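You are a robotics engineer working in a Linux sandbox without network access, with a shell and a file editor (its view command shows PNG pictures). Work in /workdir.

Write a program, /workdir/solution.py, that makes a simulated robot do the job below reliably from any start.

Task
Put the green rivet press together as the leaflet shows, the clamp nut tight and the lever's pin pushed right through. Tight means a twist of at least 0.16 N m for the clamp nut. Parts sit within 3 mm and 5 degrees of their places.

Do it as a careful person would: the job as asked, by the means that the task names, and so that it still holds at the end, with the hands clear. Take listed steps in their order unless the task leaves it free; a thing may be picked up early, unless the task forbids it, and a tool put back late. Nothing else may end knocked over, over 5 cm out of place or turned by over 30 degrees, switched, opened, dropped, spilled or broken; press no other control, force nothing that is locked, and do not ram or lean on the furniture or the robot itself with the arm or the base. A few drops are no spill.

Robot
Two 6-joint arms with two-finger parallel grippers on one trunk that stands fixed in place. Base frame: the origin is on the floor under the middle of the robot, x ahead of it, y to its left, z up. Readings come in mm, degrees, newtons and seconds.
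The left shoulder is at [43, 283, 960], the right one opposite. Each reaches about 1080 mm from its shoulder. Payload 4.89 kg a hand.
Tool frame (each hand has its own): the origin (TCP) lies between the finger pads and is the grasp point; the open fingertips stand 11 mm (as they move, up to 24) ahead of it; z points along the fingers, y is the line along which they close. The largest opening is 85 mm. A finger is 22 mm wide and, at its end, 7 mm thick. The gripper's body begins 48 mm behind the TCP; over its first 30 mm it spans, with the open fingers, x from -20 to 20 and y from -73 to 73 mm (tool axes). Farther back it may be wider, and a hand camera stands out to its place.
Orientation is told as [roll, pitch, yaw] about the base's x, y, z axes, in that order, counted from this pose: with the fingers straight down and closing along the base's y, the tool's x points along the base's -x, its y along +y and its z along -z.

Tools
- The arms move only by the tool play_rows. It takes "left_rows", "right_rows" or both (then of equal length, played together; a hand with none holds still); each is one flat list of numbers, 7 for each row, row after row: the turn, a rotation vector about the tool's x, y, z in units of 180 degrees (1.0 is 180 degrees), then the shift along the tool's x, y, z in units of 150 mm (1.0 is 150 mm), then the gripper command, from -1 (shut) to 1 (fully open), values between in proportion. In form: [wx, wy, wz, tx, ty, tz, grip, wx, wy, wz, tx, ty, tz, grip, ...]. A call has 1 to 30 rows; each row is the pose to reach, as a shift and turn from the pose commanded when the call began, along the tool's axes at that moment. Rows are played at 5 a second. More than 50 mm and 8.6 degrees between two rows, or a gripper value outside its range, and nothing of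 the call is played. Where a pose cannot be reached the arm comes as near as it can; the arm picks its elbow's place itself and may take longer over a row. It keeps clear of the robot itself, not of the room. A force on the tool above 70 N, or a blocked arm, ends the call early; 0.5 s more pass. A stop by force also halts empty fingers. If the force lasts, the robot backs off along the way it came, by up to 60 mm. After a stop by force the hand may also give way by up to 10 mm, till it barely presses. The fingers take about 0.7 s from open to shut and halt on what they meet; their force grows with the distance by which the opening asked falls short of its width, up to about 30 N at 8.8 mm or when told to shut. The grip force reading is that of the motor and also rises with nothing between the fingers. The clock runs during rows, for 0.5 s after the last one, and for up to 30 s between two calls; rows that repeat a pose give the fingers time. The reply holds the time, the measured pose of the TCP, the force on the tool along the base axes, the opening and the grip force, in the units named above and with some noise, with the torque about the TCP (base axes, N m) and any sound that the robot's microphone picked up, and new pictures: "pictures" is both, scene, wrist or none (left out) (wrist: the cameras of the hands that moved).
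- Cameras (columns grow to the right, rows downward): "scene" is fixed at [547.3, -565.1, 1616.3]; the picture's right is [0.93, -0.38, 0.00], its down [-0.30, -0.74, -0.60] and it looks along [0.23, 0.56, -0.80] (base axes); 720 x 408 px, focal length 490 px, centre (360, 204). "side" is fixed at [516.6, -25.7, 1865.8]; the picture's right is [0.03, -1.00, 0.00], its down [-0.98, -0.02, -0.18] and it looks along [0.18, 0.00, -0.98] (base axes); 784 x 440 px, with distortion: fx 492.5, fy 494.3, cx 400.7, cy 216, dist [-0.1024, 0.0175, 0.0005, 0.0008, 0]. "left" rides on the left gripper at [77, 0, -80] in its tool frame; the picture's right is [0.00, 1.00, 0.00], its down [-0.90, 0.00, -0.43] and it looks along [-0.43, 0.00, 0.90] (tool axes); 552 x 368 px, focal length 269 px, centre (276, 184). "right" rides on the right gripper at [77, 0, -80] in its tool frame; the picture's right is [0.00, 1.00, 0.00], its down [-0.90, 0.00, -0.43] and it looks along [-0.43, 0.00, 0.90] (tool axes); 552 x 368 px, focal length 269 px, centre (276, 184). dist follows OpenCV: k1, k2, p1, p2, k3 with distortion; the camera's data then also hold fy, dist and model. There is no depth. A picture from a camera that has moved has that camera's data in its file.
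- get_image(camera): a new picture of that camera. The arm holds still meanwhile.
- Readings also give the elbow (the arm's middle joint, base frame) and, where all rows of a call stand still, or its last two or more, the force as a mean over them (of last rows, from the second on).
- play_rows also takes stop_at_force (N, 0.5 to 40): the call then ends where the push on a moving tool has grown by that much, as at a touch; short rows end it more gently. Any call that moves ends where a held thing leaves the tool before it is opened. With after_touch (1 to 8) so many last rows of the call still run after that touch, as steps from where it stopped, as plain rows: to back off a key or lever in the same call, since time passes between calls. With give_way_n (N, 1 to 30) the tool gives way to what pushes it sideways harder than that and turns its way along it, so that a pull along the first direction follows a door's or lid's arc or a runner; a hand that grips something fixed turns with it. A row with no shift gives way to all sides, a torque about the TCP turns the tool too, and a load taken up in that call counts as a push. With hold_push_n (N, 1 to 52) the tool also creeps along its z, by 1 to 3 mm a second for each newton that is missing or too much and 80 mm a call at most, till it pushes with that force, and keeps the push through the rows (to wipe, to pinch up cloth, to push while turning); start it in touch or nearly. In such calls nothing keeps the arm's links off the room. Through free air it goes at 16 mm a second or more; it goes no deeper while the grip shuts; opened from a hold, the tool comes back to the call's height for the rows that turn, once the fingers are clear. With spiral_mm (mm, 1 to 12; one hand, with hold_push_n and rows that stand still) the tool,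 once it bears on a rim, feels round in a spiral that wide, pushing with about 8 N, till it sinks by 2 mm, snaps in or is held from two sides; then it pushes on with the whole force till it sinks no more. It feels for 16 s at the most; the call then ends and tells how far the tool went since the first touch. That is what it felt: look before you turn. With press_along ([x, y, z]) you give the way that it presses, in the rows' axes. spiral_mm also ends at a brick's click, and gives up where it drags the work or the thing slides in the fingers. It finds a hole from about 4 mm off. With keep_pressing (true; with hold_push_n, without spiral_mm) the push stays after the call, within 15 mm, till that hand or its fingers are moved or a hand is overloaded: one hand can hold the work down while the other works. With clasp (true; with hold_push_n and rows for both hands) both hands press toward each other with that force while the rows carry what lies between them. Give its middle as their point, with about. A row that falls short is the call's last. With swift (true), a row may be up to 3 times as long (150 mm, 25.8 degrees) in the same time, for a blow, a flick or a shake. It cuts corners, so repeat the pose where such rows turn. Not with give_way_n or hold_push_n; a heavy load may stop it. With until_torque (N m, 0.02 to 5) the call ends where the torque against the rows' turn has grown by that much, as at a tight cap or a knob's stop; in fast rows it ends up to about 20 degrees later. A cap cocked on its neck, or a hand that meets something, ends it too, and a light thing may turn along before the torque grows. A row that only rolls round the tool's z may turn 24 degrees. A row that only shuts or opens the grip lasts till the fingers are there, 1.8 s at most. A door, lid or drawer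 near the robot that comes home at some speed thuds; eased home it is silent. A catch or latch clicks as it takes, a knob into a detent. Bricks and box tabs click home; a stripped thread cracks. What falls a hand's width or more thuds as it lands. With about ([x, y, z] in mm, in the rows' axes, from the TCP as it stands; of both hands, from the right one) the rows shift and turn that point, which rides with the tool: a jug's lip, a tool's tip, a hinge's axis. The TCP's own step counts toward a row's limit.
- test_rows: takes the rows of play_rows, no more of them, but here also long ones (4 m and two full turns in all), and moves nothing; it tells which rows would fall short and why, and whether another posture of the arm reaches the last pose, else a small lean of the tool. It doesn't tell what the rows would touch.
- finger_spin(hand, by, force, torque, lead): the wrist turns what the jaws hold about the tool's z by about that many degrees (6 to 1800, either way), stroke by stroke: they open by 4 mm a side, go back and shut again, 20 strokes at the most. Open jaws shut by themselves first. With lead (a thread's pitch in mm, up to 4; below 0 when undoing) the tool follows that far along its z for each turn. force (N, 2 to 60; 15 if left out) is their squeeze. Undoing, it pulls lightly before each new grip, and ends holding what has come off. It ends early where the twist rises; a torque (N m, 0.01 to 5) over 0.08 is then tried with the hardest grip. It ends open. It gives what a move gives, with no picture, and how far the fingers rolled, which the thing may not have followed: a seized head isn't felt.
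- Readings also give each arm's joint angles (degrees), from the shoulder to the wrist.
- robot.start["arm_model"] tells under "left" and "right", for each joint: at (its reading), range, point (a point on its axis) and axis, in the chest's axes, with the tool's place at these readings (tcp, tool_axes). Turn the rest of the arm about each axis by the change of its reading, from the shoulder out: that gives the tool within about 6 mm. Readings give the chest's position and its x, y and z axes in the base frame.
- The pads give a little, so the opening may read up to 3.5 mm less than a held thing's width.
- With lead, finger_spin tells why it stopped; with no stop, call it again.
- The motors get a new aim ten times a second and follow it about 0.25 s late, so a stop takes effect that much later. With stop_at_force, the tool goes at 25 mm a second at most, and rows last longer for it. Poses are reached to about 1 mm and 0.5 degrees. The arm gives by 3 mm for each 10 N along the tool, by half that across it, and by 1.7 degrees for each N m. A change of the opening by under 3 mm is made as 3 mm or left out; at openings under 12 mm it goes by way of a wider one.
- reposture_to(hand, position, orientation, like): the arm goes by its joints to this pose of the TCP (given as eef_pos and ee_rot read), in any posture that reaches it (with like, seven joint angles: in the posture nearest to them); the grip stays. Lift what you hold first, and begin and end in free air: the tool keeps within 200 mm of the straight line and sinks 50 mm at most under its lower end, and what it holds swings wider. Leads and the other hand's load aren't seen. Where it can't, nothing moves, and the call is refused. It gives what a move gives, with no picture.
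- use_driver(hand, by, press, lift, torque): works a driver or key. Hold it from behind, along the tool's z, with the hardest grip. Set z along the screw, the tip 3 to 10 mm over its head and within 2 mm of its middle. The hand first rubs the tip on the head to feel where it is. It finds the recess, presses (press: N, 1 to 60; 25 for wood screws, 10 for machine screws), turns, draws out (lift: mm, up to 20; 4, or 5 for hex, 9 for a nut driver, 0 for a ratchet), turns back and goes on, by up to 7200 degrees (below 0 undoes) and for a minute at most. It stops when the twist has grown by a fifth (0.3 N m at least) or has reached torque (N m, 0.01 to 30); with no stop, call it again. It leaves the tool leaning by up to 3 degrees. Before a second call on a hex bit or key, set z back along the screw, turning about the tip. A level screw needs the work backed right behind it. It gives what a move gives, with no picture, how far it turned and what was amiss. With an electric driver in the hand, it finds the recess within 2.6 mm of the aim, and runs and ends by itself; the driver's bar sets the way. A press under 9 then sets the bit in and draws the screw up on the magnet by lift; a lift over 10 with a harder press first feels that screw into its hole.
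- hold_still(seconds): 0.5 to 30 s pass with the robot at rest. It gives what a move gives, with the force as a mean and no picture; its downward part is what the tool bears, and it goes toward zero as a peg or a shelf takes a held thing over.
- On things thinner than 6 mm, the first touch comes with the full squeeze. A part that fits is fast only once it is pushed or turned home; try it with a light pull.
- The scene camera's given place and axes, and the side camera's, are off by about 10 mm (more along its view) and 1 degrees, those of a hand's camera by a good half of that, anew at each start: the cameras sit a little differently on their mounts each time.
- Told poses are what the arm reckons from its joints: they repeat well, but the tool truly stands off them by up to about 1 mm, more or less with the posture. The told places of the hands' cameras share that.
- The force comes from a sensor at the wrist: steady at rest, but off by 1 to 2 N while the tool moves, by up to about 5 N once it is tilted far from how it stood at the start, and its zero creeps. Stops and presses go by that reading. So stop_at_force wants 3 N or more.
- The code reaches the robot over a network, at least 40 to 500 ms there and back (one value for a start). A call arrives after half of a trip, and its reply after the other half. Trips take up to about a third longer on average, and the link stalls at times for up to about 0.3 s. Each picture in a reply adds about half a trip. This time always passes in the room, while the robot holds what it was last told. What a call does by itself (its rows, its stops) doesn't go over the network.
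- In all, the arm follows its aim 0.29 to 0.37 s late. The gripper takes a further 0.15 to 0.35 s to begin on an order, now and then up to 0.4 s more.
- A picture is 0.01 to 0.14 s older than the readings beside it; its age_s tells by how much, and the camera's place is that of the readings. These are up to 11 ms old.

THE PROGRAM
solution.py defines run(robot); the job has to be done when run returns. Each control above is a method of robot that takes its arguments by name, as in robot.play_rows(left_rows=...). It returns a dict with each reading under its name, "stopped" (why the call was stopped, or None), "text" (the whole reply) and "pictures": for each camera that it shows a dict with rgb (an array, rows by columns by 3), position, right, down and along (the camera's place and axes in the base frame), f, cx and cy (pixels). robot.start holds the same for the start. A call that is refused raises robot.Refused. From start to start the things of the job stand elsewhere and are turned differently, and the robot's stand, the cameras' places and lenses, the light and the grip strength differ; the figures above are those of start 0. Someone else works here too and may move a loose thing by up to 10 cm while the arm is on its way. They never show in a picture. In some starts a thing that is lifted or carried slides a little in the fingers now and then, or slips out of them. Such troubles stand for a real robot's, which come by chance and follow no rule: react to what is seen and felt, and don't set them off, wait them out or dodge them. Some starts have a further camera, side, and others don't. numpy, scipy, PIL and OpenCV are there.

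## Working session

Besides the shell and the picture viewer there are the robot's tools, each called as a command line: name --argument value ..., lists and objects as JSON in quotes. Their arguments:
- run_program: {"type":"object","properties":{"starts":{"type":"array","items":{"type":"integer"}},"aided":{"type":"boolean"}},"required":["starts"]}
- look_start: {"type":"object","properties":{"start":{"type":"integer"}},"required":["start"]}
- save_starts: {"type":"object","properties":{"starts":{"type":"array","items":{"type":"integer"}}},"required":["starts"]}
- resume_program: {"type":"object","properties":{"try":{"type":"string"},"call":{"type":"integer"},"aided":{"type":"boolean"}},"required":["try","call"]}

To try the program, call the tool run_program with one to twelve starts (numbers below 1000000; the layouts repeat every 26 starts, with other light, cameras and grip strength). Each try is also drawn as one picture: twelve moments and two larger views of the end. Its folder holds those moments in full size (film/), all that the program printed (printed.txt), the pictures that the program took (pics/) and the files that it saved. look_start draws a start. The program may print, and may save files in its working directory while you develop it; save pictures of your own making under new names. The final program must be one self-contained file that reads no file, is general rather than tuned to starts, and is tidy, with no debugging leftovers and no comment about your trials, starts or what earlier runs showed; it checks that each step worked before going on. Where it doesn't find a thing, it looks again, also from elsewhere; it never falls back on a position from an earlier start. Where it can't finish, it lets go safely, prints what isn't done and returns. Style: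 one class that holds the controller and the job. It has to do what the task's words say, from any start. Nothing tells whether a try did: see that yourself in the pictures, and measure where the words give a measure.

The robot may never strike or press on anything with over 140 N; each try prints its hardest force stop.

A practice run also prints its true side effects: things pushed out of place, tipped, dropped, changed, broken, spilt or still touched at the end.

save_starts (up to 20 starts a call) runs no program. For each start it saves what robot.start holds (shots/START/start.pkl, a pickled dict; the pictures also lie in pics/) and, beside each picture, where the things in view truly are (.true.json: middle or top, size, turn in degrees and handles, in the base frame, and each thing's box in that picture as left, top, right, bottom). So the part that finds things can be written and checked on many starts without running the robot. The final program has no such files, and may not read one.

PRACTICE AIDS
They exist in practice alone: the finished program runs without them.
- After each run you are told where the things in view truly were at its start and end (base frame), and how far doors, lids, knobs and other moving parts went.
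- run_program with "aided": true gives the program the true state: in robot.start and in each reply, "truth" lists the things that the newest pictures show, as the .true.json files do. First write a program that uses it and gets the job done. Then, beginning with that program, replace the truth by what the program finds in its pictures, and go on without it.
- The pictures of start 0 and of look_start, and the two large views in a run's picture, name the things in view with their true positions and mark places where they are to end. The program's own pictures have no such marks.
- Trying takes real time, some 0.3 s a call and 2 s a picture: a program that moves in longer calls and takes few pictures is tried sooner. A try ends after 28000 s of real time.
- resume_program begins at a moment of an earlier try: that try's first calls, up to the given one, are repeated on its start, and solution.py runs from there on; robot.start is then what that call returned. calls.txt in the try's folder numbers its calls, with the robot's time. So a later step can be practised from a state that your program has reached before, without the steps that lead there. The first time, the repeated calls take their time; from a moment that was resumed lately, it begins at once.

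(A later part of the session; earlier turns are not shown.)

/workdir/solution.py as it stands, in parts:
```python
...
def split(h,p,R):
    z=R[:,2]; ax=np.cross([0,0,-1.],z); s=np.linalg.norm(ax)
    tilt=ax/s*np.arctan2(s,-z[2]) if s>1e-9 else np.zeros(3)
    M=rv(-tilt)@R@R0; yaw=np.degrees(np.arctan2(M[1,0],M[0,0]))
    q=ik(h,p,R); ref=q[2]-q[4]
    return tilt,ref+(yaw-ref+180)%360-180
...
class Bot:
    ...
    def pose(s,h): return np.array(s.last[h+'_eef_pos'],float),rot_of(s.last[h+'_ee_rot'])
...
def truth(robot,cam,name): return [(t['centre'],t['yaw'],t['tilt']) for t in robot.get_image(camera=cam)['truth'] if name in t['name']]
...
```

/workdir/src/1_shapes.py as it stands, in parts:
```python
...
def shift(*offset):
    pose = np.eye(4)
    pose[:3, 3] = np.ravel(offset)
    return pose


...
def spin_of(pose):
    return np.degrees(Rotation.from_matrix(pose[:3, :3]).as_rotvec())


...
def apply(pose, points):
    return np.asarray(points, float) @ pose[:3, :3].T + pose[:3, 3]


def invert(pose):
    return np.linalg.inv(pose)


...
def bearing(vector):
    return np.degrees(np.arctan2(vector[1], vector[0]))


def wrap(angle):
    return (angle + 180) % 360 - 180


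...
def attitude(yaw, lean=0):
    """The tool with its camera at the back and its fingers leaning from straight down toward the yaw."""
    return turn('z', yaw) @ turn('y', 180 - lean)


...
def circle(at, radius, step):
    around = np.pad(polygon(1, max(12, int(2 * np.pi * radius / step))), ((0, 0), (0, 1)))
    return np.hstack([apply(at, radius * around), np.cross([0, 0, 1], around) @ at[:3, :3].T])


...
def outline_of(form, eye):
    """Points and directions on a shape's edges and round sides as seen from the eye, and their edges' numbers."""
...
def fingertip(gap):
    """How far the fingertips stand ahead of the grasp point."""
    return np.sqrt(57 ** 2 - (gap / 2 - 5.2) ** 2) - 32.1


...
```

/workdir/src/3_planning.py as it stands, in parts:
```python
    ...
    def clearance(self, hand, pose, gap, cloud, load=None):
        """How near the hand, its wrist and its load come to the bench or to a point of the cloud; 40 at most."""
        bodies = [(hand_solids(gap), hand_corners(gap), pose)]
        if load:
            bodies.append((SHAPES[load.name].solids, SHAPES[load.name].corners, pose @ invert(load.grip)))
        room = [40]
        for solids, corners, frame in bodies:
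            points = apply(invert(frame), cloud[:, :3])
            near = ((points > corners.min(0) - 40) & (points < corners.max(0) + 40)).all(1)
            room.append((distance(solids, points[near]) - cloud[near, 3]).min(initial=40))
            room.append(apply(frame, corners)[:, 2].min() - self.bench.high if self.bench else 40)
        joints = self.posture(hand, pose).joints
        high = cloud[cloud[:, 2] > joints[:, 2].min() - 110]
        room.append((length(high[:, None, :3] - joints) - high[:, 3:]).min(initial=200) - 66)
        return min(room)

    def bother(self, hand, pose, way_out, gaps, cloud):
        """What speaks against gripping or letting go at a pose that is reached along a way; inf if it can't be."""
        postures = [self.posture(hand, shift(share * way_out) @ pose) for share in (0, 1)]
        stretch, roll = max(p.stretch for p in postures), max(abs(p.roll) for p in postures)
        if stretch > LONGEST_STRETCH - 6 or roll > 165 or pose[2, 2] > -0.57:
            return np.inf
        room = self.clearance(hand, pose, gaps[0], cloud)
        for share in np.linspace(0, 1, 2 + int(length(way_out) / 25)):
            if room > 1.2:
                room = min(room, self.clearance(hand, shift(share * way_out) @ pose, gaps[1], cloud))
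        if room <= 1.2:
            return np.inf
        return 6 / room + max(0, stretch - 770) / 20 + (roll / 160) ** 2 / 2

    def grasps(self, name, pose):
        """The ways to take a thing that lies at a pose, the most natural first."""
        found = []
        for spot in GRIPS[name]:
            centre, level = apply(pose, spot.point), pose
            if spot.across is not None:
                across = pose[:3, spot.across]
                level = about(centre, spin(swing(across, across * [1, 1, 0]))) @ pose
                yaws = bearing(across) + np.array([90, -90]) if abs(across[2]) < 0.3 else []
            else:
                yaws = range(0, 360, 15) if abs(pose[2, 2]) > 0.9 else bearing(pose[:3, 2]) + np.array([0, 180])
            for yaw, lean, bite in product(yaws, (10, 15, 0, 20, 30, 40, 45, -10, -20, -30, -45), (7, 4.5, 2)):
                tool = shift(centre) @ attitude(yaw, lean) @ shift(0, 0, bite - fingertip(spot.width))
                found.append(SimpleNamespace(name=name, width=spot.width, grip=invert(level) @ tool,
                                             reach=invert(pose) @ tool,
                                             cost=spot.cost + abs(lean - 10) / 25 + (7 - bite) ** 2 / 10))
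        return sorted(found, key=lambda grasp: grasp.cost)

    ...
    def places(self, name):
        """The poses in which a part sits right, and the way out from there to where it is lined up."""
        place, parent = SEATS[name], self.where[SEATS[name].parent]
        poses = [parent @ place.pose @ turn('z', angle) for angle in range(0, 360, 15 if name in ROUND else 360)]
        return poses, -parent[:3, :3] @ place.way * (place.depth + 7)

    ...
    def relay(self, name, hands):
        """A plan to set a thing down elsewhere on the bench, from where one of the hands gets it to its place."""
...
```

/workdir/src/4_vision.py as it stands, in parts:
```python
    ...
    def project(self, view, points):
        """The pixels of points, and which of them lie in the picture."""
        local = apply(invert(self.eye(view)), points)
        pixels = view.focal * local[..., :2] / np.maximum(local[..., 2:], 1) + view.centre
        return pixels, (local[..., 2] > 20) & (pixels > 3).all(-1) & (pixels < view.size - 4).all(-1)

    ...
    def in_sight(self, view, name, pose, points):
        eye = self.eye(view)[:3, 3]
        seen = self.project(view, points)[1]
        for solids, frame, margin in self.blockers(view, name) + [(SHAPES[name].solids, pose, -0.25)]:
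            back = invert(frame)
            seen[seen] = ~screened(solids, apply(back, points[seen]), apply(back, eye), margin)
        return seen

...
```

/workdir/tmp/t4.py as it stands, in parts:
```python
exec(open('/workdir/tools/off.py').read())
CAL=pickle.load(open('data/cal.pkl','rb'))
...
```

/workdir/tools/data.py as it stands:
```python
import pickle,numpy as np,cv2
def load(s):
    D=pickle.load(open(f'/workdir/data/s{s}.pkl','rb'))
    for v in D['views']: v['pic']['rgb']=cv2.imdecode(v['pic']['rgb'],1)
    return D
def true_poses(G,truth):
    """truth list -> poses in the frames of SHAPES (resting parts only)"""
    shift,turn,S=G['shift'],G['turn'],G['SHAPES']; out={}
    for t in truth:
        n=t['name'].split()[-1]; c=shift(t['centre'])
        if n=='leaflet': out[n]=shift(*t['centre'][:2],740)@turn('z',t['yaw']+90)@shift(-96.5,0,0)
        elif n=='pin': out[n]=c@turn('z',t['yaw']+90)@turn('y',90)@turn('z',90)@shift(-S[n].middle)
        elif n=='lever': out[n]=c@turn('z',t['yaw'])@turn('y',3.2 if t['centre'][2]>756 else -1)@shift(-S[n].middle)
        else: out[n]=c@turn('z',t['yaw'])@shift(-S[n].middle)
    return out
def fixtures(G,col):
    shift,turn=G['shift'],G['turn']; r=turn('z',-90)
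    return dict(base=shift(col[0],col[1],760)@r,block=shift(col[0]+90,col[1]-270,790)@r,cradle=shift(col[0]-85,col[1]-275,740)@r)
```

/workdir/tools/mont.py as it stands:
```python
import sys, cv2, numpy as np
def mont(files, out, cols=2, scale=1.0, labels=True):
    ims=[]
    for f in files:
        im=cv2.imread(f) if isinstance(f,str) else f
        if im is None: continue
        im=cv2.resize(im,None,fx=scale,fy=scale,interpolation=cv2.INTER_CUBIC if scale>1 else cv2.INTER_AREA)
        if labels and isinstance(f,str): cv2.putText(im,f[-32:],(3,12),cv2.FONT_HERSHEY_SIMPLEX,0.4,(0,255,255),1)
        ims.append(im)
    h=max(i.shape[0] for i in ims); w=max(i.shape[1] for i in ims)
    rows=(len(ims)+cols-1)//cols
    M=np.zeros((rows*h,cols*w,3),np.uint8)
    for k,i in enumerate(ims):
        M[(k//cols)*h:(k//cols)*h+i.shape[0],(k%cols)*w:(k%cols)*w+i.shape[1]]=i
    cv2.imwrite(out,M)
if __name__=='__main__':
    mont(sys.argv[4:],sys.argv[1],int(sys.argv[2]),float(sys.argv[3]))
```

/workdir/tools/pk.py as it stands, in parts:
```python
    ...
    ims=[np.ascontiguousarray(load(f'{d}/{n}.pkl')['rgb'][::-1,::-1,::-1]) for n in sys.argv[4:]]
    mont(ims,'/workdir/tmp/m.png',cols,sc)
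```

```bash
cd /workdir && cat > tools/dev.py <<'E'


# ======== development hooks (not part of the final program)
import pickle, time, traceback, os
np.set_printoptions(precision=1, suppress=True, linewidth=200)

def true_poses(truth):
    out={}
    for t in truth or []:
        n=t['name'].split()[-1]; out[n]=t
    return out

class Proxy:
    def __init__(s,r,n=0): s.r=r; s.n=n; s.start=r.start; s.Refused=r.Refused; s.truth={}; s.raw=None
    def __getattr__(s,k):
        f=getattr(s.r,k)
        def g(**kw):
            s.n+=1; rep=f(**kw)
            if k=='get_image': s.truth=true_poses(rep.get('truth')); s.raw=rep['pictures'][kw['camera']]
            else:
                if rep['stopped'] and 'as much as was asked' not in rep['stopped']: print('      STOP',s.n,rep['stopped'][:150])
                for key in rep:
                    if 'sound' in key and rep[key]: print('      SOUND',s.n,rep[key])
            return rep
        return g

class Dev(RivetPress):
    def say(s,*a): print(f'[{s.robot.n} {s.reply["time_s"]:.0f}s]',*a,flush=True)
    def err(s,n,pose):
        t=s.robot.truth.get(n)
        if t is None: return ''
        e=apply(pose,SHAPES[n].middle)-t['centre']
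        return f"err {e} true {t['centre']} yaw {t['yaw']:.0f} tilt {t['tilt']}"
    def look(s,hand):
        v=super().look(hand); v.n=s.robot.n; v.truth=s.robot.truth
        os.makedirs('v',exist_ok=True); raw=dict(s.robot.raw); raw['rgb']=cv2.imencode('.jpg',raw['rgb'],[1,97,cv2.IMWRITE_JPEG_SAMPLING_FACTOR,cv2.IMWRITE_JPEG_SAMPLING_FACTOR_444])[1]
        pickle.dump(dict(pic=raw,hand=hand,tools=v.tools,gaps=v.gaps,truth=s.robot.truth,where=dict(s.where),mount=s.mount,mount_error=s.mount_error,bench=s.bench,bench_colour=s.bench_colour,held={h:vars(l).copy() for h,l in s.held.items()},done=list(s.done)),open(f'view{v.n:04d}.pkl','wb'))
        return v
    def anchored_look(s,hand):
        v=super().anchored_look(hand); s.say('    anchor',hand,v.offset); return v
    def find(s,name,views):
        t=time.time(); f=super().find(name,views); m=apply(f.pose,SHAPES[name].middle)
        tr=[v.truth[name] for v in views if name in v.truth]
        s.say(f'  find {name} {m} col {f.colour:.2f} sup {f.support:.2f}',f'err {m-tr[-1]["centre"]}' if tr else '',f'{time.time()-t:.0f}s'); return f
    def polish(s,name,views,pose):
        f=super().polish(name,views,pose)
        if len(views)<3: s.say(f'    polish {name} col {f.colour:.2f} sup {f.support:.2f}',s.err(name,f.pose))
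        return f
    def plan(s,name,pose,hands,goals,way):
        t=time.time(); p=super().plan(name,pose,hands,goals,way)
        if p:
            a=pose@p.reach; b=p.goal@p.grip; d=lambda T:f'yaw {bearing(T[:3,1])-90:.0f} lean {np.degrees(np.arcsin(T[:3,2]@np.cross(T[:3,1],[0,0,1]))):.0f}'
            s.say(f'  plan {name} {p.hand} cost {p.cost:.1f} open {p.opening} w {p.width} pick {a[:3,3]} {d(a)} -> {b[:3,3]} {d(b)} {time.time()-t:.0f}s')
        else: s.say(f'  plan {name} none {time.time()-t:.0f}s')
        return p
    def refine(s,*a,**k):
        s.lastfit=super().refine(*a,**k); return s.lastfit
    def check_hold(s,hand,views):
        g=s.held[hand].grip; p=super().check_hold(hand,views); n=s.held[hand].name; m=SHAPES[n].middle
        d=apply(invert(s.held[hand].grip),m)-apply(invert(g),m)
        sup=s.refine(n,p,views,[.01]*6,reaches=(1.5,)).support
        s.say(f'    hold {n} gap {s.gap(hand)} shift {d} turn {spin_of(invert(s.held[hand].grip)@g)} sup {sup:.2f}',s.err(n,p)); return p
    def watch_head(s,views):
        super().watch_head(views)
        if 'head' in s.done:
            r=invert(s.where['base'])@s.where['head']; s.say(f'    head {r[:3,3]} {spin_of(r)} sup {s.lastfit.support:.2f}',s.err('head',s.where['head']))
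    def correct(s,hand,pose,share):
        a=s.aim[hand]; r=super().correct(hand,pose,share); s.say(f'    correct {s.held[hand].name} {r:.2f}',s.aim[hand][:3,3]-a[:3,3],spin_of(s.aim[hand]@invert(a))); return r
    def push_in(s,hand,**k):
        n=s.robot.n; r=super().push_in(hand,**k); s.say(f'  push {s.held[hand].name} left {r:.1f} calls {s.robot.n-n}',s.reply[hand+'_ft_force']); return r
    def follow(s,hand,poses,**o):
        p=s.tool(hand); r=super().follow(hand,poses,**o)
        if 'spiral_mm' in o: s.say('  SPIRAL from',p[:3,3],'moved',s.tool(hand)[:3,3]-p[:3,3])
        if 'until_torque' in o and not r: s.say('  torque stop',s.reply[hand+'_eef_pos'],s.reply[hand+'_ee_rot'],s.reply[hand+'_wrist_torque'])
        return r
    def twist(s,hand):
        t=super().twist(hand); s.tw.append(t); return t
    def nip_up(s,hand,yaw):
        s.tw=[]; r=super().nip_up(hand,yaw); s.say('  nip',r,' '.join(f'{t*100:.0f}' for t in s.tw)); return r
    def off_place(s,name,views):
        r=super().off_place(name,views); s.say(f'  off_place {name} {r:.1f} sup {s.lastfit.support:.2f}',s.err(name,s.where[name])); return r
    def recover(s):
        s.say('TROUBLE',traceback.format_exc().strip().split('\n')[-1]); super().recover()
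    def survey(s):
        if 'base' not in s.where or len(s.where)<10:
            super().survey(); s.say('base',s.where['base'][:3,3],f"{bearing(s.where['base'][:3,0]):.2f}")
    def attempt(s,step,*a):
        s.follow('left',[s.aim['left']]) if s.where else None
        pickle.dump({k:v for k,v in vars(s).items() if k not in('robot','reply')},open(f'state{s.robot.n:04d}.pkl','wb'))
        s.say('STEP',step.__name__,*a,f'cpu {time.process_time():.0f}')
        return super().attempt(step,*a)

def run(robot):
    if RESUME:
        b=Dev.__new__(Dev); vars(b).update(pickle.loads(RESUME)); b.robot=Proxy(robot,RESUME_AT); b.reply=robot.start
    else: b=Dev(Proxy(robot))
    b.run(); b.say('END',b.done,f'cpu {time.process_time():.0f}')
E
cat > tools/build.sh <<'E'
#!/bin/bash
# build.sh final | dev [state.pkl]
cd /workdir
cat src/1_*.py src/2_*.py src/3_*.py src/4_*.py src/5_*.py > solution.py
if [ "$1" = dev ]; then
  cat tools/dev.py >> solution.py
  if [ -n "$2" ]; then python -c "
import sys,re,base64,zlib
print('import base64,zlib; RESUME=zlib.decompress(base64.b64decode(%r)); RESUME_AT=%d'%(base64.b64encode(zlib.compress(open('$2','rb').read())).decode(),int(re.findall(r'state(\d+)','$2')[0])))" >> solution.py
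  else echo "RESUME=None" >> solution.py; fi
fi
python -c "import solution" && wc -l solution.py
E
chmod +x tools/build.sh; sed -i "s/        os.makedirs('v',exist_ok=True); raw=/        raw=/" tools/dev.py; tools/build.sh dev
cat > tools/off.py <<'E'
"""offline harness"""
import sys,time,pickle,glob; sys.path.insert(0,'/workdir/tools')
from data import *
from mont import mont
exec(''.join(open(f).read() for f in sorted(glob.glob('/workdir/src/[1-5]_*.py'))))
np.set_printoptions(precision=1, suppress=True, linewidth=200)
class Off(RivetPress):
    def __init__(self):
        self.bench_colour={}; self.where={}; self.mount_error={h:np.eye(4) for h in HANDS}; self.robot=self; self.held={}; self.done=[]
        a=np.radians(25.5); M=shift(77.6,0,-80.1); M[:3,:3]=[[0,-np.cos(a),-np.sin(a)],[1,0,0],[0,-np.sin(a),np.cos(a)]]
        self.mount={h:M for h in HANDS}; self.shoulder={'left':np.array([60,420,960.]),'right':np.array([60,-420,960.])}
        self.aim={h:shift(self.shoulder[h]+[460,0,100])@attitude(0) for h in HANDS}; self.cur={'gap':85}; self.opening=dict.fromkeys(HANDS,85)
    def get_image(self,camera): return {'pictures':{camera:self.cur['pic']}}
    def tool(self,h): return self.cur['tools'][h] if 'tools' in self.cur else shift(0,0,3000)
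    def gap(self,h): return self.cur['gaps'][h] if 'gaps' in self.cur else self.cur['gap']
    def view(self,v):
        self.cur=v; w=self.look(v['h']); w.rgb=v['pic']['rgb']; w.truth=v.get('truth'); w.tag=v.get('tag'); return w
    def saved(self,run,n,state=True):
        f=f'/workdir/runs/{run}/view{n:04d}.pkl'; v=pickle.load(open(f,'rb')); v['h']=v['hand']; v['pic']['rgb']=cv2.imdecode(v['pic']['rgb'],1)
        if state:
            for k in 'where mount mount_error bench bench_colour done'.split(): setattr(self,k,v[k])
            self.held={h:SimpleNamespace(**l) for h,l in v['held'].items()}; self.aim=dict(v['tools'])
        return self.view(v)
G=globals()
def numbers(run): return sorted(int(f[-8:-4]) for f in glob.glob(f'/workdir/runs/{run}/view*.pkl'))
def draw(b,view,things,sc=2,crop=None,flip=True):
    im=cv2.resize(view.rgb[...,::-1],None,fx=sc,fy=sc,interpolation=cv2.INTER_CUBIC); im=(255*(im/255.)**.8).astype(np.uint8); allp=[]
    for n,T in things.items():
        P=apply(T,outline_of(SHAPES[n],apply(invert(T),b.eye(view)[:3,3]))[0]); uv=b.project(view,P)[0]; allp.append(uv)
        for q in (uv[b.in_sight(view,n,T,P)]+.5)*sc-.5: cv2.circle(im,tuple(np.round(q*8).astype(int)),7,(255,0,255),-1,cv2.LINE_AA,3)
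    if crop:
        c=(np.vstack(allp).mean(0)*sc).astype(int); im=cv2.getRectSubPix(im,(crop,crop),tuple(map(float,c)))
    return np.ascontiguousarray(im[::-1,::-1] if flip else im)
E
cat > tools/show.py <<'E'
"""show.py run scale n n n : saved views with the then-believed outlines"""
exec(open('/workdir/tools/off.py').read())
run,sc=sys.argv[1],float(sys.argv[2]); ims=[]
for n in sys.argv[3:]:
    b=Off(); k=min(numbers(run),key=lambda m:abs(m-int(n.rstrip('p')))); v=b.saved(run,k); im=draw(b,v,{} if n[-1]=='p' else b.where,sc)
    cv2.putText(im,f'{k} {v.hand}',(5,20),0,.6,(0,255,255),2); ims.append(im)
mont(ims,'/workdir/tmp/m.png',min(len(ims),max(1,int(1700/552/sc))))
E
cat > tmp/t5.py <<'E'
# planner on the true layouts
exec(open('/workdir/tools/off.py').read())
CAL=pickle.load(open('data/cal.pkl','rb'))
for s in map(int,sys.argv[1:]):
    D=load(s); b=Off(); _,b.mount_error,b.bench=CAL[s]
    b.where={**fixtures(G,D['col']),**true_poses(G,[t for v in D['views'][::-1] for t in v['truth']])}
    print('start',s,D['col'][:2])
    for n in 'die guard collar head nut spring ram pin lever'.split():
        t=time.time(); hands={'pin':['left'],'lever':['right']}.get(n,HANDS)
        d=lambda T:f'{T[:3,3].round()} yaw {wrap(bearing(T[:3,1])-90):.0f} lean {np.degrees(np.arcsin(T[:3,2]@np.cross(T[:3,1],[0,0,1]))):.0f}'
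        p=b.plan(n,b.where[n],hands,*b.places(n))
        if not p:
            try: p=b.relay(n,hands)
            except RuntimeError as e: print('  ',n,'FAIL',b.where[n][:3,3]); b.where[n]=b.places(n)[0][0]; continue
            print(f'   relay {n} {p.hand} {p.cost:.1f} {p.opening} {d(b.where[n]@p.reach)} -> {d(p.goal@p.grip)}'); b.where[n]=p.goal
            p=b.plan(n,b.where[n],hands,*b.places(n))
        print(f'   {n} {p.hand} {p.cost:.1f} {p.opening} {d(b.where[n]@p.reach)} -> {d(p.goal@p.grip)} {time.time()-t:.0f}s',flush=True)
        b.where[n]=p.goal
E
export OMP_NUM_THREADS=1 OPENBLAS_NUM_THREADS=1; python tmp/t5.py 0 1 > tmp/o1 2>&1 & python tmp/t5.py 2 3 > tmp/o2 2>&1; wait; cat tmp/o1 tmp/o2
```

```text
1345 solution.py
start 0 [790. 100.]
   die right 2.7 40 [ 880. -170.  822.] yaw 45 lean 0 -> [790.   0. 792.] yaw 0 lean 0 4s
   guard left 3.8 62 [939. 460. 769.] yaw 15 lean 0 -> [790.   0. 789.] yaw -24 lean 0 4s
   collar left 1.7 56 [798. 233. 807.] yaw -45 lean 10 -> [789. 103. 827.] yaw -76 lean 10 1s
   head left 2.1 60 [668. 189. 774.] yaw 111 lean 10 -> [790.  75. 854.] yaw -90 lean 10 0s
   nut left 4.6 59 [1020.  346.  768.] yaw 0 lean 20 -> [785. 103. 887.] yaw -29 lean 20 2s
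   spring right 1.7 40 [ 637. -184.  779.] yaw 15 lean 10 -> [790.  -3. 889.] yaw 89 lean 10 1s
   ram left 3.1 46 [889.  89. 845.] yaw -15 lean 10 -> [790.   3. 903.] yaw -85 lean 10 2s
   relay pin right 8.1 27 [ 872. -306.  770.] yaw 11 lean 15 -> [617.  30. 770.] yaw 0 lean 15
   pin left 5.2 36 [623.  30. 768.] yaw 0 lean 0 -> [763.  51. 916.] yaw 0 lean 0 3s
   lever right 2.6 28 [ 705. -201.  777.] yaw 90 lean 0 -> [790. -55. 921.] yaw 90 lean -3 0s
start 1 [840.  50.]
   die right 2.9 40 [ 927. -220.  824.] yaw 0 lean 10 -> [837. -50. 794.] yaw 0 lean 10 3s
   guard left 3.8 62 [759. 193. 769.] yaw -15 lean 10 -> [837. -50. 789.] yaw 5 lean 10 4s
   collar left 2.9 56 [1048.  264.  803.] yaw -15 lean 40 -> [839.  60. 823.] yaw -87 lean 40 1s
   relay head left 5.0 44 [972.  90. 833.] yaw -53 lean 30 -> [730. 207. 833.] yaw 90 lean 30
   head left 2.0 60 [730. 254. 774.] yaw -90 lean 10 -> [840.  25. 854.] yaw -90 lean 10 0s
   nut left 3.0 59 [945. 332. 769.] yaw 0 lean 10 -> [838.  52. 888.] yaw -49 lean 10 3s
   spring right 4.6 40 [864. 168. 774.] yaw 0 lean 45 -> [837. -62. 884.] yaw 76 lean 45 1s
   ram right 2.6 46 [ 815. -293.  845.] yaw 0 lean 10 -> [839. -53. 903.] yaw 64 lean 10 1s
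   pin FAIL [ 986.2 -312.2  748. ]
   lever right 2.7 28 [ 755. -251.  777.] yaw 90 lean 0 -> [ 840. -105.  921.] yaw 90 lean -3 0s
start 2 [790. 100.]
   die right 2.7 40 [ 880. -170.  822.] yaw 45 lean 0 -> [790.   0. 792.] yaw 0 lean 0 4s
   guard left 3.4 62 [853. 369. 769.] yaw 0 lean 0 -> [790.   0. 789.] yaw -8 lean 0 4s
   collar left 1.6 56 [669. 126. 807.] yaw 0 lean 10 -> [789. 103. 827.] yaw -77 lean 10 1s
   head left 1.8 60 [701. 244. 774.] yaw -15 lean 10 -> [790.  75. 854.] yaw -90 lean 10 0s
   nut left 3.0 59 [948. 277. 769.] yaw 0 lean 10 -> [788. 103. 888.] yaw -57 lean 10 3s
   spring left 1.9 40 [891. 136. 779.] yaw -30 lean 10 -> [790.  -3. 889.] yaw 83 lean 10 1s
   ram right 2.7 46 [ 944. -301.  845.] yaw 0 lean 10 -> [789.  -3. 903.] yaw 70 lean 10 1s
   relay pin right 4.9 36 [ 848. -324.  768.] yaw 6 lean 0 -> [623.  30. 768.] yaw 0 lean 0
   pin left 5.2 36 [623.  30. 768.] yaw 0 lean 0 -> [763.  51. 916.] yaw 0 lean 0 4s
   lever right 4.8 28 [775. -88. 770.] yaw 3 lean 30 -> [790. -67. 920.] yaw 90 lean 31 0s
start 3 [790. 200.]
   die right 2.9 40 [878. -72. 824.] yaw 45 lean 10 -> [787. 100. 794.] yaw 0 lean 10 5s
   guard left 3.4 62 [632. 390. 769.] yaw 15 lean 0 -> [790. 100. 789.] yaw -24 lean 0 4s
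   collar left 1.6 56 [916. 235. 807.] yaw -30 lean 10 -> [789. 203. 827.] yaw -71 lean 10 1s
   head left 2.0 60 [845. 474. 774.] yaw 100 lean 10 -> [790. 175. 854.] yaw -90 lean 10 0s
   nut left 3.0 59 [845. 299. 769.] yaw 15 lean 0 -> [790. 200. 888.] yaw -52 lean 0 4s
   spring right 1.8 40 [704.  28. 779.] yaw 45 lean 10 -> [789.  97. 889.] yaw 78 lean 10 2s
   ram left 2.7 46 [712. 246. 845.] yaw 0 lean 10 -> [789.  97. 903.] yaw 63 lean 10 2s
   relay pin right 8.8 36 [ 839. -190.  769.] yaw -8 lean 20 -> [615.  60. 769.] yaw 0 lean 20
   pin left 5.2 36 [623.  60. 768.] yaw 0 lean 0 -> [763. 147. 920.] yaw 0 lean 0 4s
   lever right 2.7 28 [ 770. -119.  772.] yaw 101 lean 10 -> [790.  40. 923.] yaw 90 lean 11 0s
```

```bash
cd /workdir && python - <<'E'
s=open('src/3_planning.py').read()
s=s.replace("room.append(apply(frame, corners)[:, 2].min() - self.bench.high if self.bench else 40)","room.append(3 * (apply(frame, corners)[:, 2].min() - self.bench.high) - 2 if self.bench else 40)")
s=s.replace("return 6 / room + max(0, stretch - 770) / 20 + (roll / 160) ** 2 / 2","return 6 / room + max(0, stretch - 770) / 20 + (roll / 160) ** 2 / 2 + 6 * abs(pose[2, 1])")
s=s.replace('''            centre, level = apply(pose, spot.point), pose
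''','''            centre, level = apply(pose, spot.point), pose
            standing = spot.across is None and abs(pose[2, 2]) > 0.9
''')
s=s.replace("yaws = range(0, 360, 15) if abs(pose[2, 2]) > 0.9 else bearing","yaws = range(0, 360, 15) if standing else bearing")
s=s.replace('''            for yaw, lean, bite in product(yaws, (10, 15, 0, 20, 30, 40, 45, -10, -20, -30, -45), (7, 4.5, 2)):
                tool = shift(centre) @ attitude(yaw, lean) @ shift(0, 0, bite - fingertip(spot.width))
''','''            for yaw, lean, bite in product(yaws, (10, 15, 0, 20, 30, 40, 45, -10, -20, -30, -45), (7, 5.5, 4, 2.5)):
                ahead = bite if standing else bite - 8 * abs(np.sin(np.radians(lean)))
                tool = shift(centre) @ attitude(yaw, lean) @ shift(0, 0, ahead - fingertip(spot.width))
''')
open('src/3_planning.py','w').write(s)
E
export OMP_NUM_THREADS=1 OPENBLAS_NUM_THREADS=1; python tmp/t5.py 1 3 5 7 9 11 13 15 17 19 > tmp/o1 2>&1 & python tmp/t5.py 0 2 4 6 8 10 12 14 16 18 > tmp/o2 2>&1; wait; cat tmp/o1 tmp/o2 | awk '/start|FAIL/ {print; next} /relay pin/ {if ($4>6) print; next} /relay/ {print; next} {if ($3>4.4) print}'; grep -h ' pin left' tmp/o1 | head -3; tools/build.sh dev
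```

```text
start 1 [840.  50.]
   relay head left 5.0 44 [971.  92. 836.] yaw -53 lean 30 -> [730. 205. 837.] yaw 90 lean 30
   spring right 4.6 40 [864. 168. 774.] yaw 0 lean 45 -> [837. -62. 884.] yaw 76 lean 45 3s
   pin FAIL [ 986.2 -312.2  748. ]
start 3 [790. 200.]
   pin left 5.5 36 [ 831. -188.  768.] yaw -8 lean 40 -> [747. 137. 922.] yaw 0 lean 40 1s
start 5 [790.   0.]
   pin FAIL [ 950.4 -274.5  748. ]
start 7 [790. 100.]
start 9 [790.  50.]
start 11 [790. 100.]
   head left 4.5 44 [921. 206. 836.] yaw -34 lean 10 -> [790.  34. 917.] yaw 90 lean 10 0s
   lever right 8.3 19 [688. -92. 772.] yaw -33 lean 30 -> [790. -45. 923.] yaw -90 lean 29 1s
start 13 [790.   0.]
   lever right 4.7 19 [ 740. -168.  771.] yaw -22 lean 15 -> [ 790. -162.  922.] yaw 90 lean 16 1s
start 15 [790. 100.]
   pin left 4.5 36 [ 757. -201.  770.] yaw -20 lean 15 -> [757.  37. 924.] yaw 0 lean 15 1s
start 17 [790.  50.]
start 19 [840. 150.]
   relay head left 4.5 40 [978. 190. 837.] yaw -14 lean 20 -> [632. 138. 837.] yaw -135 lean 20
start 0 [790. 100.]
start 2 [790. 100.]
start 4 [840.  50.]
start 6 [790.  50.]
start 8 [790. 200.]
   pin left 4.9 36 [ 716. -246.  769.] yaw -3 lean 30 -> [751. 137. 923.] yaw 0 lean 30 1s
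start 10 [790. 150.]
   pin FAIL [ 890.5 -254.4  748. ]
   lever FAIL [742.8 -86.1 749.2]
start 12 [790. 200.]
   lever FAIL [794.9 -47.3 749.2]
start 14 [790.   0.]
start 16 [790. 100.]
start 18 [790.   0.]
   pin left 5.5 36 [ 831. -188.  768.] yaw -8 lean 40 -> [747. 137. 922.] yaw 0 lean 40 1s
   pin left 4.2 36 [623.  90. 767.] yaw 0 lean 0 -> [763.  37. 921.] yaw 0 lean 0 4s
   pin left 4.2 36 [653.  -0. 767.] yaw 0 lean 0 -> [763. -13. 921.] yaw 0 lean 0 4s
1347 solution.py
```

run_program --starts '[0]' --aided true

```text
start 0: the program ran to its end; ended at 924 s after 357 calls; force stops 0; side effects: none; picture: runs/022_start0/film.png
truly, at the start (base frame, mm): brass rivet die middle [880.0, -170.0, 793.0], turned -90.0 degrees; die guard middle [939.0, 460.0, 749.0], turned 9.0 degrees; column collar middle [800.0, 231.0, 770.0], turned -59.0 degrees; press head middle [663.0, 202.0, 786.0], turned 111.0 degrees; return spring middle [640.0, -183.0, 755.0], turned 106.0 degrees; press ram middle [892.0, 88.0, 787.0], turned -140.0 degrees; press lever middle [705.0, -210.0, 758.0], turned -90.0 degrees; pivot pin middle [894.0, -302.0, 748.0], turned -79.0 degrees; clamp nut middle [1026.0, 346.0, 748.0], turned 59.0 degrees
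truly, at the end (base frame, mm): brass rivet die middle [880.0, -170.0, 793.0], turned -90.0 degrees; die guard middle [939.0, 460.0, 749.0], turned 9.0 degrees; column collar middle [800.0, 231.0, 770.0], turned -59.0 degrees; press head middle [663.0, 202.0, 786.0], turned 111.0 degrees; return spring middle [640.0, -183.0, 755.0], turned 106.0 degrees; press ram middle [892.0, 88.0, 787.0], turned -140.0 degrees; press lever middle [705.0, -210.0, 758.0], turned -90.0 degrees; pivot pin middle [894.0, -302.0, 748.0], turned -79.0 degrees; clamp nut middle [1026.0, 346.0, 748.0], turned 59.0 degrees
s
[124 356s]   find die [ 583.8 -555.4  793.2] col 0.00 sup 0.15 err [-296.2 -385.4    0.2] 2s
[128 367s]   find die [ 564.7 -537.3  793. ] col 0.00 sup 0.16 err [-315.3 -367.3   -0. ] 2s
[132 375s]   find die [ 558.4 -531.6  793.3] col 0.00 sup 0.21 err [-321.6 -361.6    0.3] 3s
[136 387s]   find die [ 570.6 -564.3  793. ] col 0.00 sup 0.13 err [-309.4 -394.3    0. ] 3s
[165 445s]   find die [ 898.5 -176.9  793.4] col 0.01 sup 0.24 err [18.5 -6.9  0.4] 4s
[168 456s]   find die [ 889.9 -187.2  792.8] col 0.00 sup 0.23 err [  9.9 -17.2  -0.2] 5s
[171 467s]   find die [ 978.8 -136.9  791.7] col 0.12 sup 0.37 err [98.8 33.1 -1.3] 5s
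[175 484s]   find die [ 990.  -137.9  793.6] col 0.11 sup 0.45 err [110.   32.1   0.6] 5s
[179 498s] TROUBLE RuntimeError: the die is not to be seen
[209 556s]   find die [ 897.9 -174.6  792.8] col 0.00 sup 0.35 err [17.9 -4.6 -0.2] 2s
[214 567s]   find die [1240.2  514.4  792.9] col 0.00 sup 0.30 err [360.2 684.4  -0.1] 2s
[222 587s]   find die [ 883.2 -188.9  792.2] col 0.00 sup 0.30 err [  3.2 -18.9  -0.8] 3s
[229 607s]   find die [ 983.1 -131.5  793.1] col 0.20 sup 0.48 err [103.1  38.5   0.1] 3s
[253 660s]   find die [ 980.7 -140.   793.1] col 0.19 sup 0.45 err [100.7  30.    0.1] 4s
[256 671s]   find die [ 982.8 -131.1  793.8] col 0.20 sup 0.47 err [102.8  38.9   0.8] 5s
[259 682s]   find die [ 982.7 -136.5  791.9] col 0.21 sup 0.39 err [102.7  33.5  -1.1] 5s
[263 699s]   find die [ 984.5 -139.3  791.6] col 0.17 sup 0.41 err [104.5  30.7  -1.4] 5s
[267 713s] TROUBLE RuntimeError: the die is not to be seen
[296 770s]   find die [ 567.2 -510.5  793.3] col 0.00 sup 0.16 err [-312.8 -340.5    0.3] 2s
[300 781s]   find die [ 566.  -529.5  793.3] col 0.00 sup 0.15 err [-314.  -359.5    0.3] 2s
[304 789s]   find die [ 567.2 -513.4  793.6] col 0.00 sup 0.12 err [-312.8 -343.4    0.6] 3s
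[308 800s]   find die [ 567.1 -593.7  793.4] col 0.00 sup 0.18 err [-312.9 -423.7    0.4] 3s
[335 856s]   find die [ 898.3 -176.3  793.3] col 0.02 sup 0.25 err [18.3 -6.3  0.3] 4s
[338 866s]   find die [ 893.1 -186.1  792.9] col 0.02 sup 0.21 err [ 13.1 -16.1  -0.1] 4s
[341 877s]   find die [ 989.3 -138.6  793.9] col 0.11 sup 0.46 err [109.3  31.4   0.9] 4s
[345 893s]   find die [ 988.3 -138.4  794.6] col 0.17 sup 0.42 err [108.3  31.6   1.6] 4s
[349 906s] TROUBLE RuntimeError: the die is not to be seen
Stopped because the die is not to be seen. Not done: die, guard, collar, head, nut, tightening, spring, ram, lever and pin
[357 924s] END [] cpu 184
```

```bash
cd /workdir && head -24 runs/022_start0/printed.txt | cut -c1-170; ls runs/022_start0 | tr '\n' ' '; cat tools/mont.py >/dev/null; python tools/show.py 022_start0 1 3 7 11 19 23 27
```

```text
[0 0s] STEP survey cpu 1
[26 48s]   find leaflet [1066.  -90.  871.] col 0.60 sup 0.46 err [ 2. -1. -2.] 3s
[61 130s]   find leaflet [1067.8  -89.4  873.3] col 0.64 sup 0.67 err [ 3.8 -0.4  0.3] 3s
[61 130s]   find head [661.7 202.4 787.5] col 0.62 sup 0.84 err [-1.3  0.4  1.5] 3s
[64 151s]   find head [661.8 202.3 787.5] col 0.67 sup 0.83 err [-1.2  0.3  1.5] 4s
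[64 151s]   find lever [ 704.4 -209.3  757.6] col 0.73 sup 0.83 err [-0.6  0.7 -0.4] 5s
[69 171s]   find lever [ 705.7 -218.3  756.4] col 0.74 sup 0.76 err [ 0.7 -8.3 -1.6] 6s
[69 171s]   find collar [799.7 231.6 771. ] col 0.65 sup 0.93 err [-0.3  0.6  1. ] 3s
[69 171s]   find guard [938.6 460.7 749.1] col 0.64 sup 0.86 err [-0.4  0.7  0.1] 3s
[74 197s]   find guard [938.6 460.6 749.2] col 0.68 sup 0.91 err [-0.4  0.6  0.2] 3s
[74 197s]   find spring [ 639.8 -182.   754.9] col 0.55 sup 0.61 err [-0.2  1.  -0.1] 3s
[74 197s]   find nut [1025.7  345.4  748. ] col 0.61 sup 0.86 err [-0.3 -0.6 -0. ] 3s
[77 210s]   find nut [1025.5  345.9  748.1] col 0.65 sup 0.87 err [-0.5 -0.1  0.1] 4s
[77 210s]   find die [ 879.8 -170.3  792.6] col 0.34 sup 0.56 err [-0.2 -0.3 -0.4] 4s
[82 232s]   find die [ 880.3 -170.   792.4] col 0.34 sup 0.58 err [ 0.3  0.  -0.6] 4s
[82 232s]   find ram [891.9  88.5 787.2] col 0.54 sup 0.73 err [-0.1  0.5  0.2] 4s
[87 254s]   find ram [892.1  88.7 786.8] col 0.59 sup 0.71 err [ 0.1  0.7 -0.2] 4s
[87 254s]   find pin [ 893.9 -302.7  748. ] col 0.42 sup 0.72 err [-0.1 -0.7 -0. ] 4s
[87 254s]   find block [ 880.  -200.   765.5] col 0.53 sup 0.79  1s
[87 254s]   find cradle [ 704.7 -174.9  748.5] col 0.42 sup 0.62  1s
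[87 254s] base [789.8 100.5 760.2] -90.07
[88 265s] STEP fit die cpu 81
[88 265s]   plan die right cost 2.8 open 40 w 22 pick [ 876.9 -170.   822.2] yaw 0 lean 10 -> [786.4   0.6 793.1] yaw -0 lean 10 16s
[94 298s]     polish die col 0.00 sup 0.76 err [ 0.4  0.1 -0.9] true [880.0, -170.0, 793.0] yaw -90 tilt 0
calls.txt film film.png pics printed.txt solution.py state0000.pkl state0088.pkl view0006.pkl view0009.pkl view0012.pkl view0018.pkl view0021.pkl view0026.pkl view0030.pkl view0033.pkl view0036.pkl view0039.pkl view0042.pkl view0049.pkl view0052.pkl view0055.pkl view0058.pkl view0061.pkl view0064.pkl view0069.pkl view0074.pkl view0077.pkl view0082.pkl view0087.pkl view0094.pkl view0104.pkl view0107.pkl view0111.pkl view0118.pkl view0121.pkl view0124.pkl view0128.pkl view0132.pkl view0136.pkl view0142.pkl view0146.pkl view0150.pkl view0158.pkl view0162.pkl view0165.pkl view0168.pkl view0171.pkl view0175.pkl view0179.pkl view0187.pkl view0191.pkl view0196.pkl view0201.pkl view0206.pkl view0209.pkl view0214.pkl view0222.pkl view0229.pkl view0236.pkl view0239.pkl view0242.pkl view0247.pkl view0250.pkl view0253.pkl view0256.pkl view0259.pkl view0263.pkl view0267.pkl view0274.pkl view0278.pkl view0282.pkl view0287.pkl view0292.pkl view0296.pkl view0300.pkl view0304.pkl view0308.pkl view0315.pkl view0318.pkl view0321.pkl view0328.pkl view0331.pkl view0335.pkl view0338.pkl view0341.pkl view0345.pkl view0349.pkl 
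```

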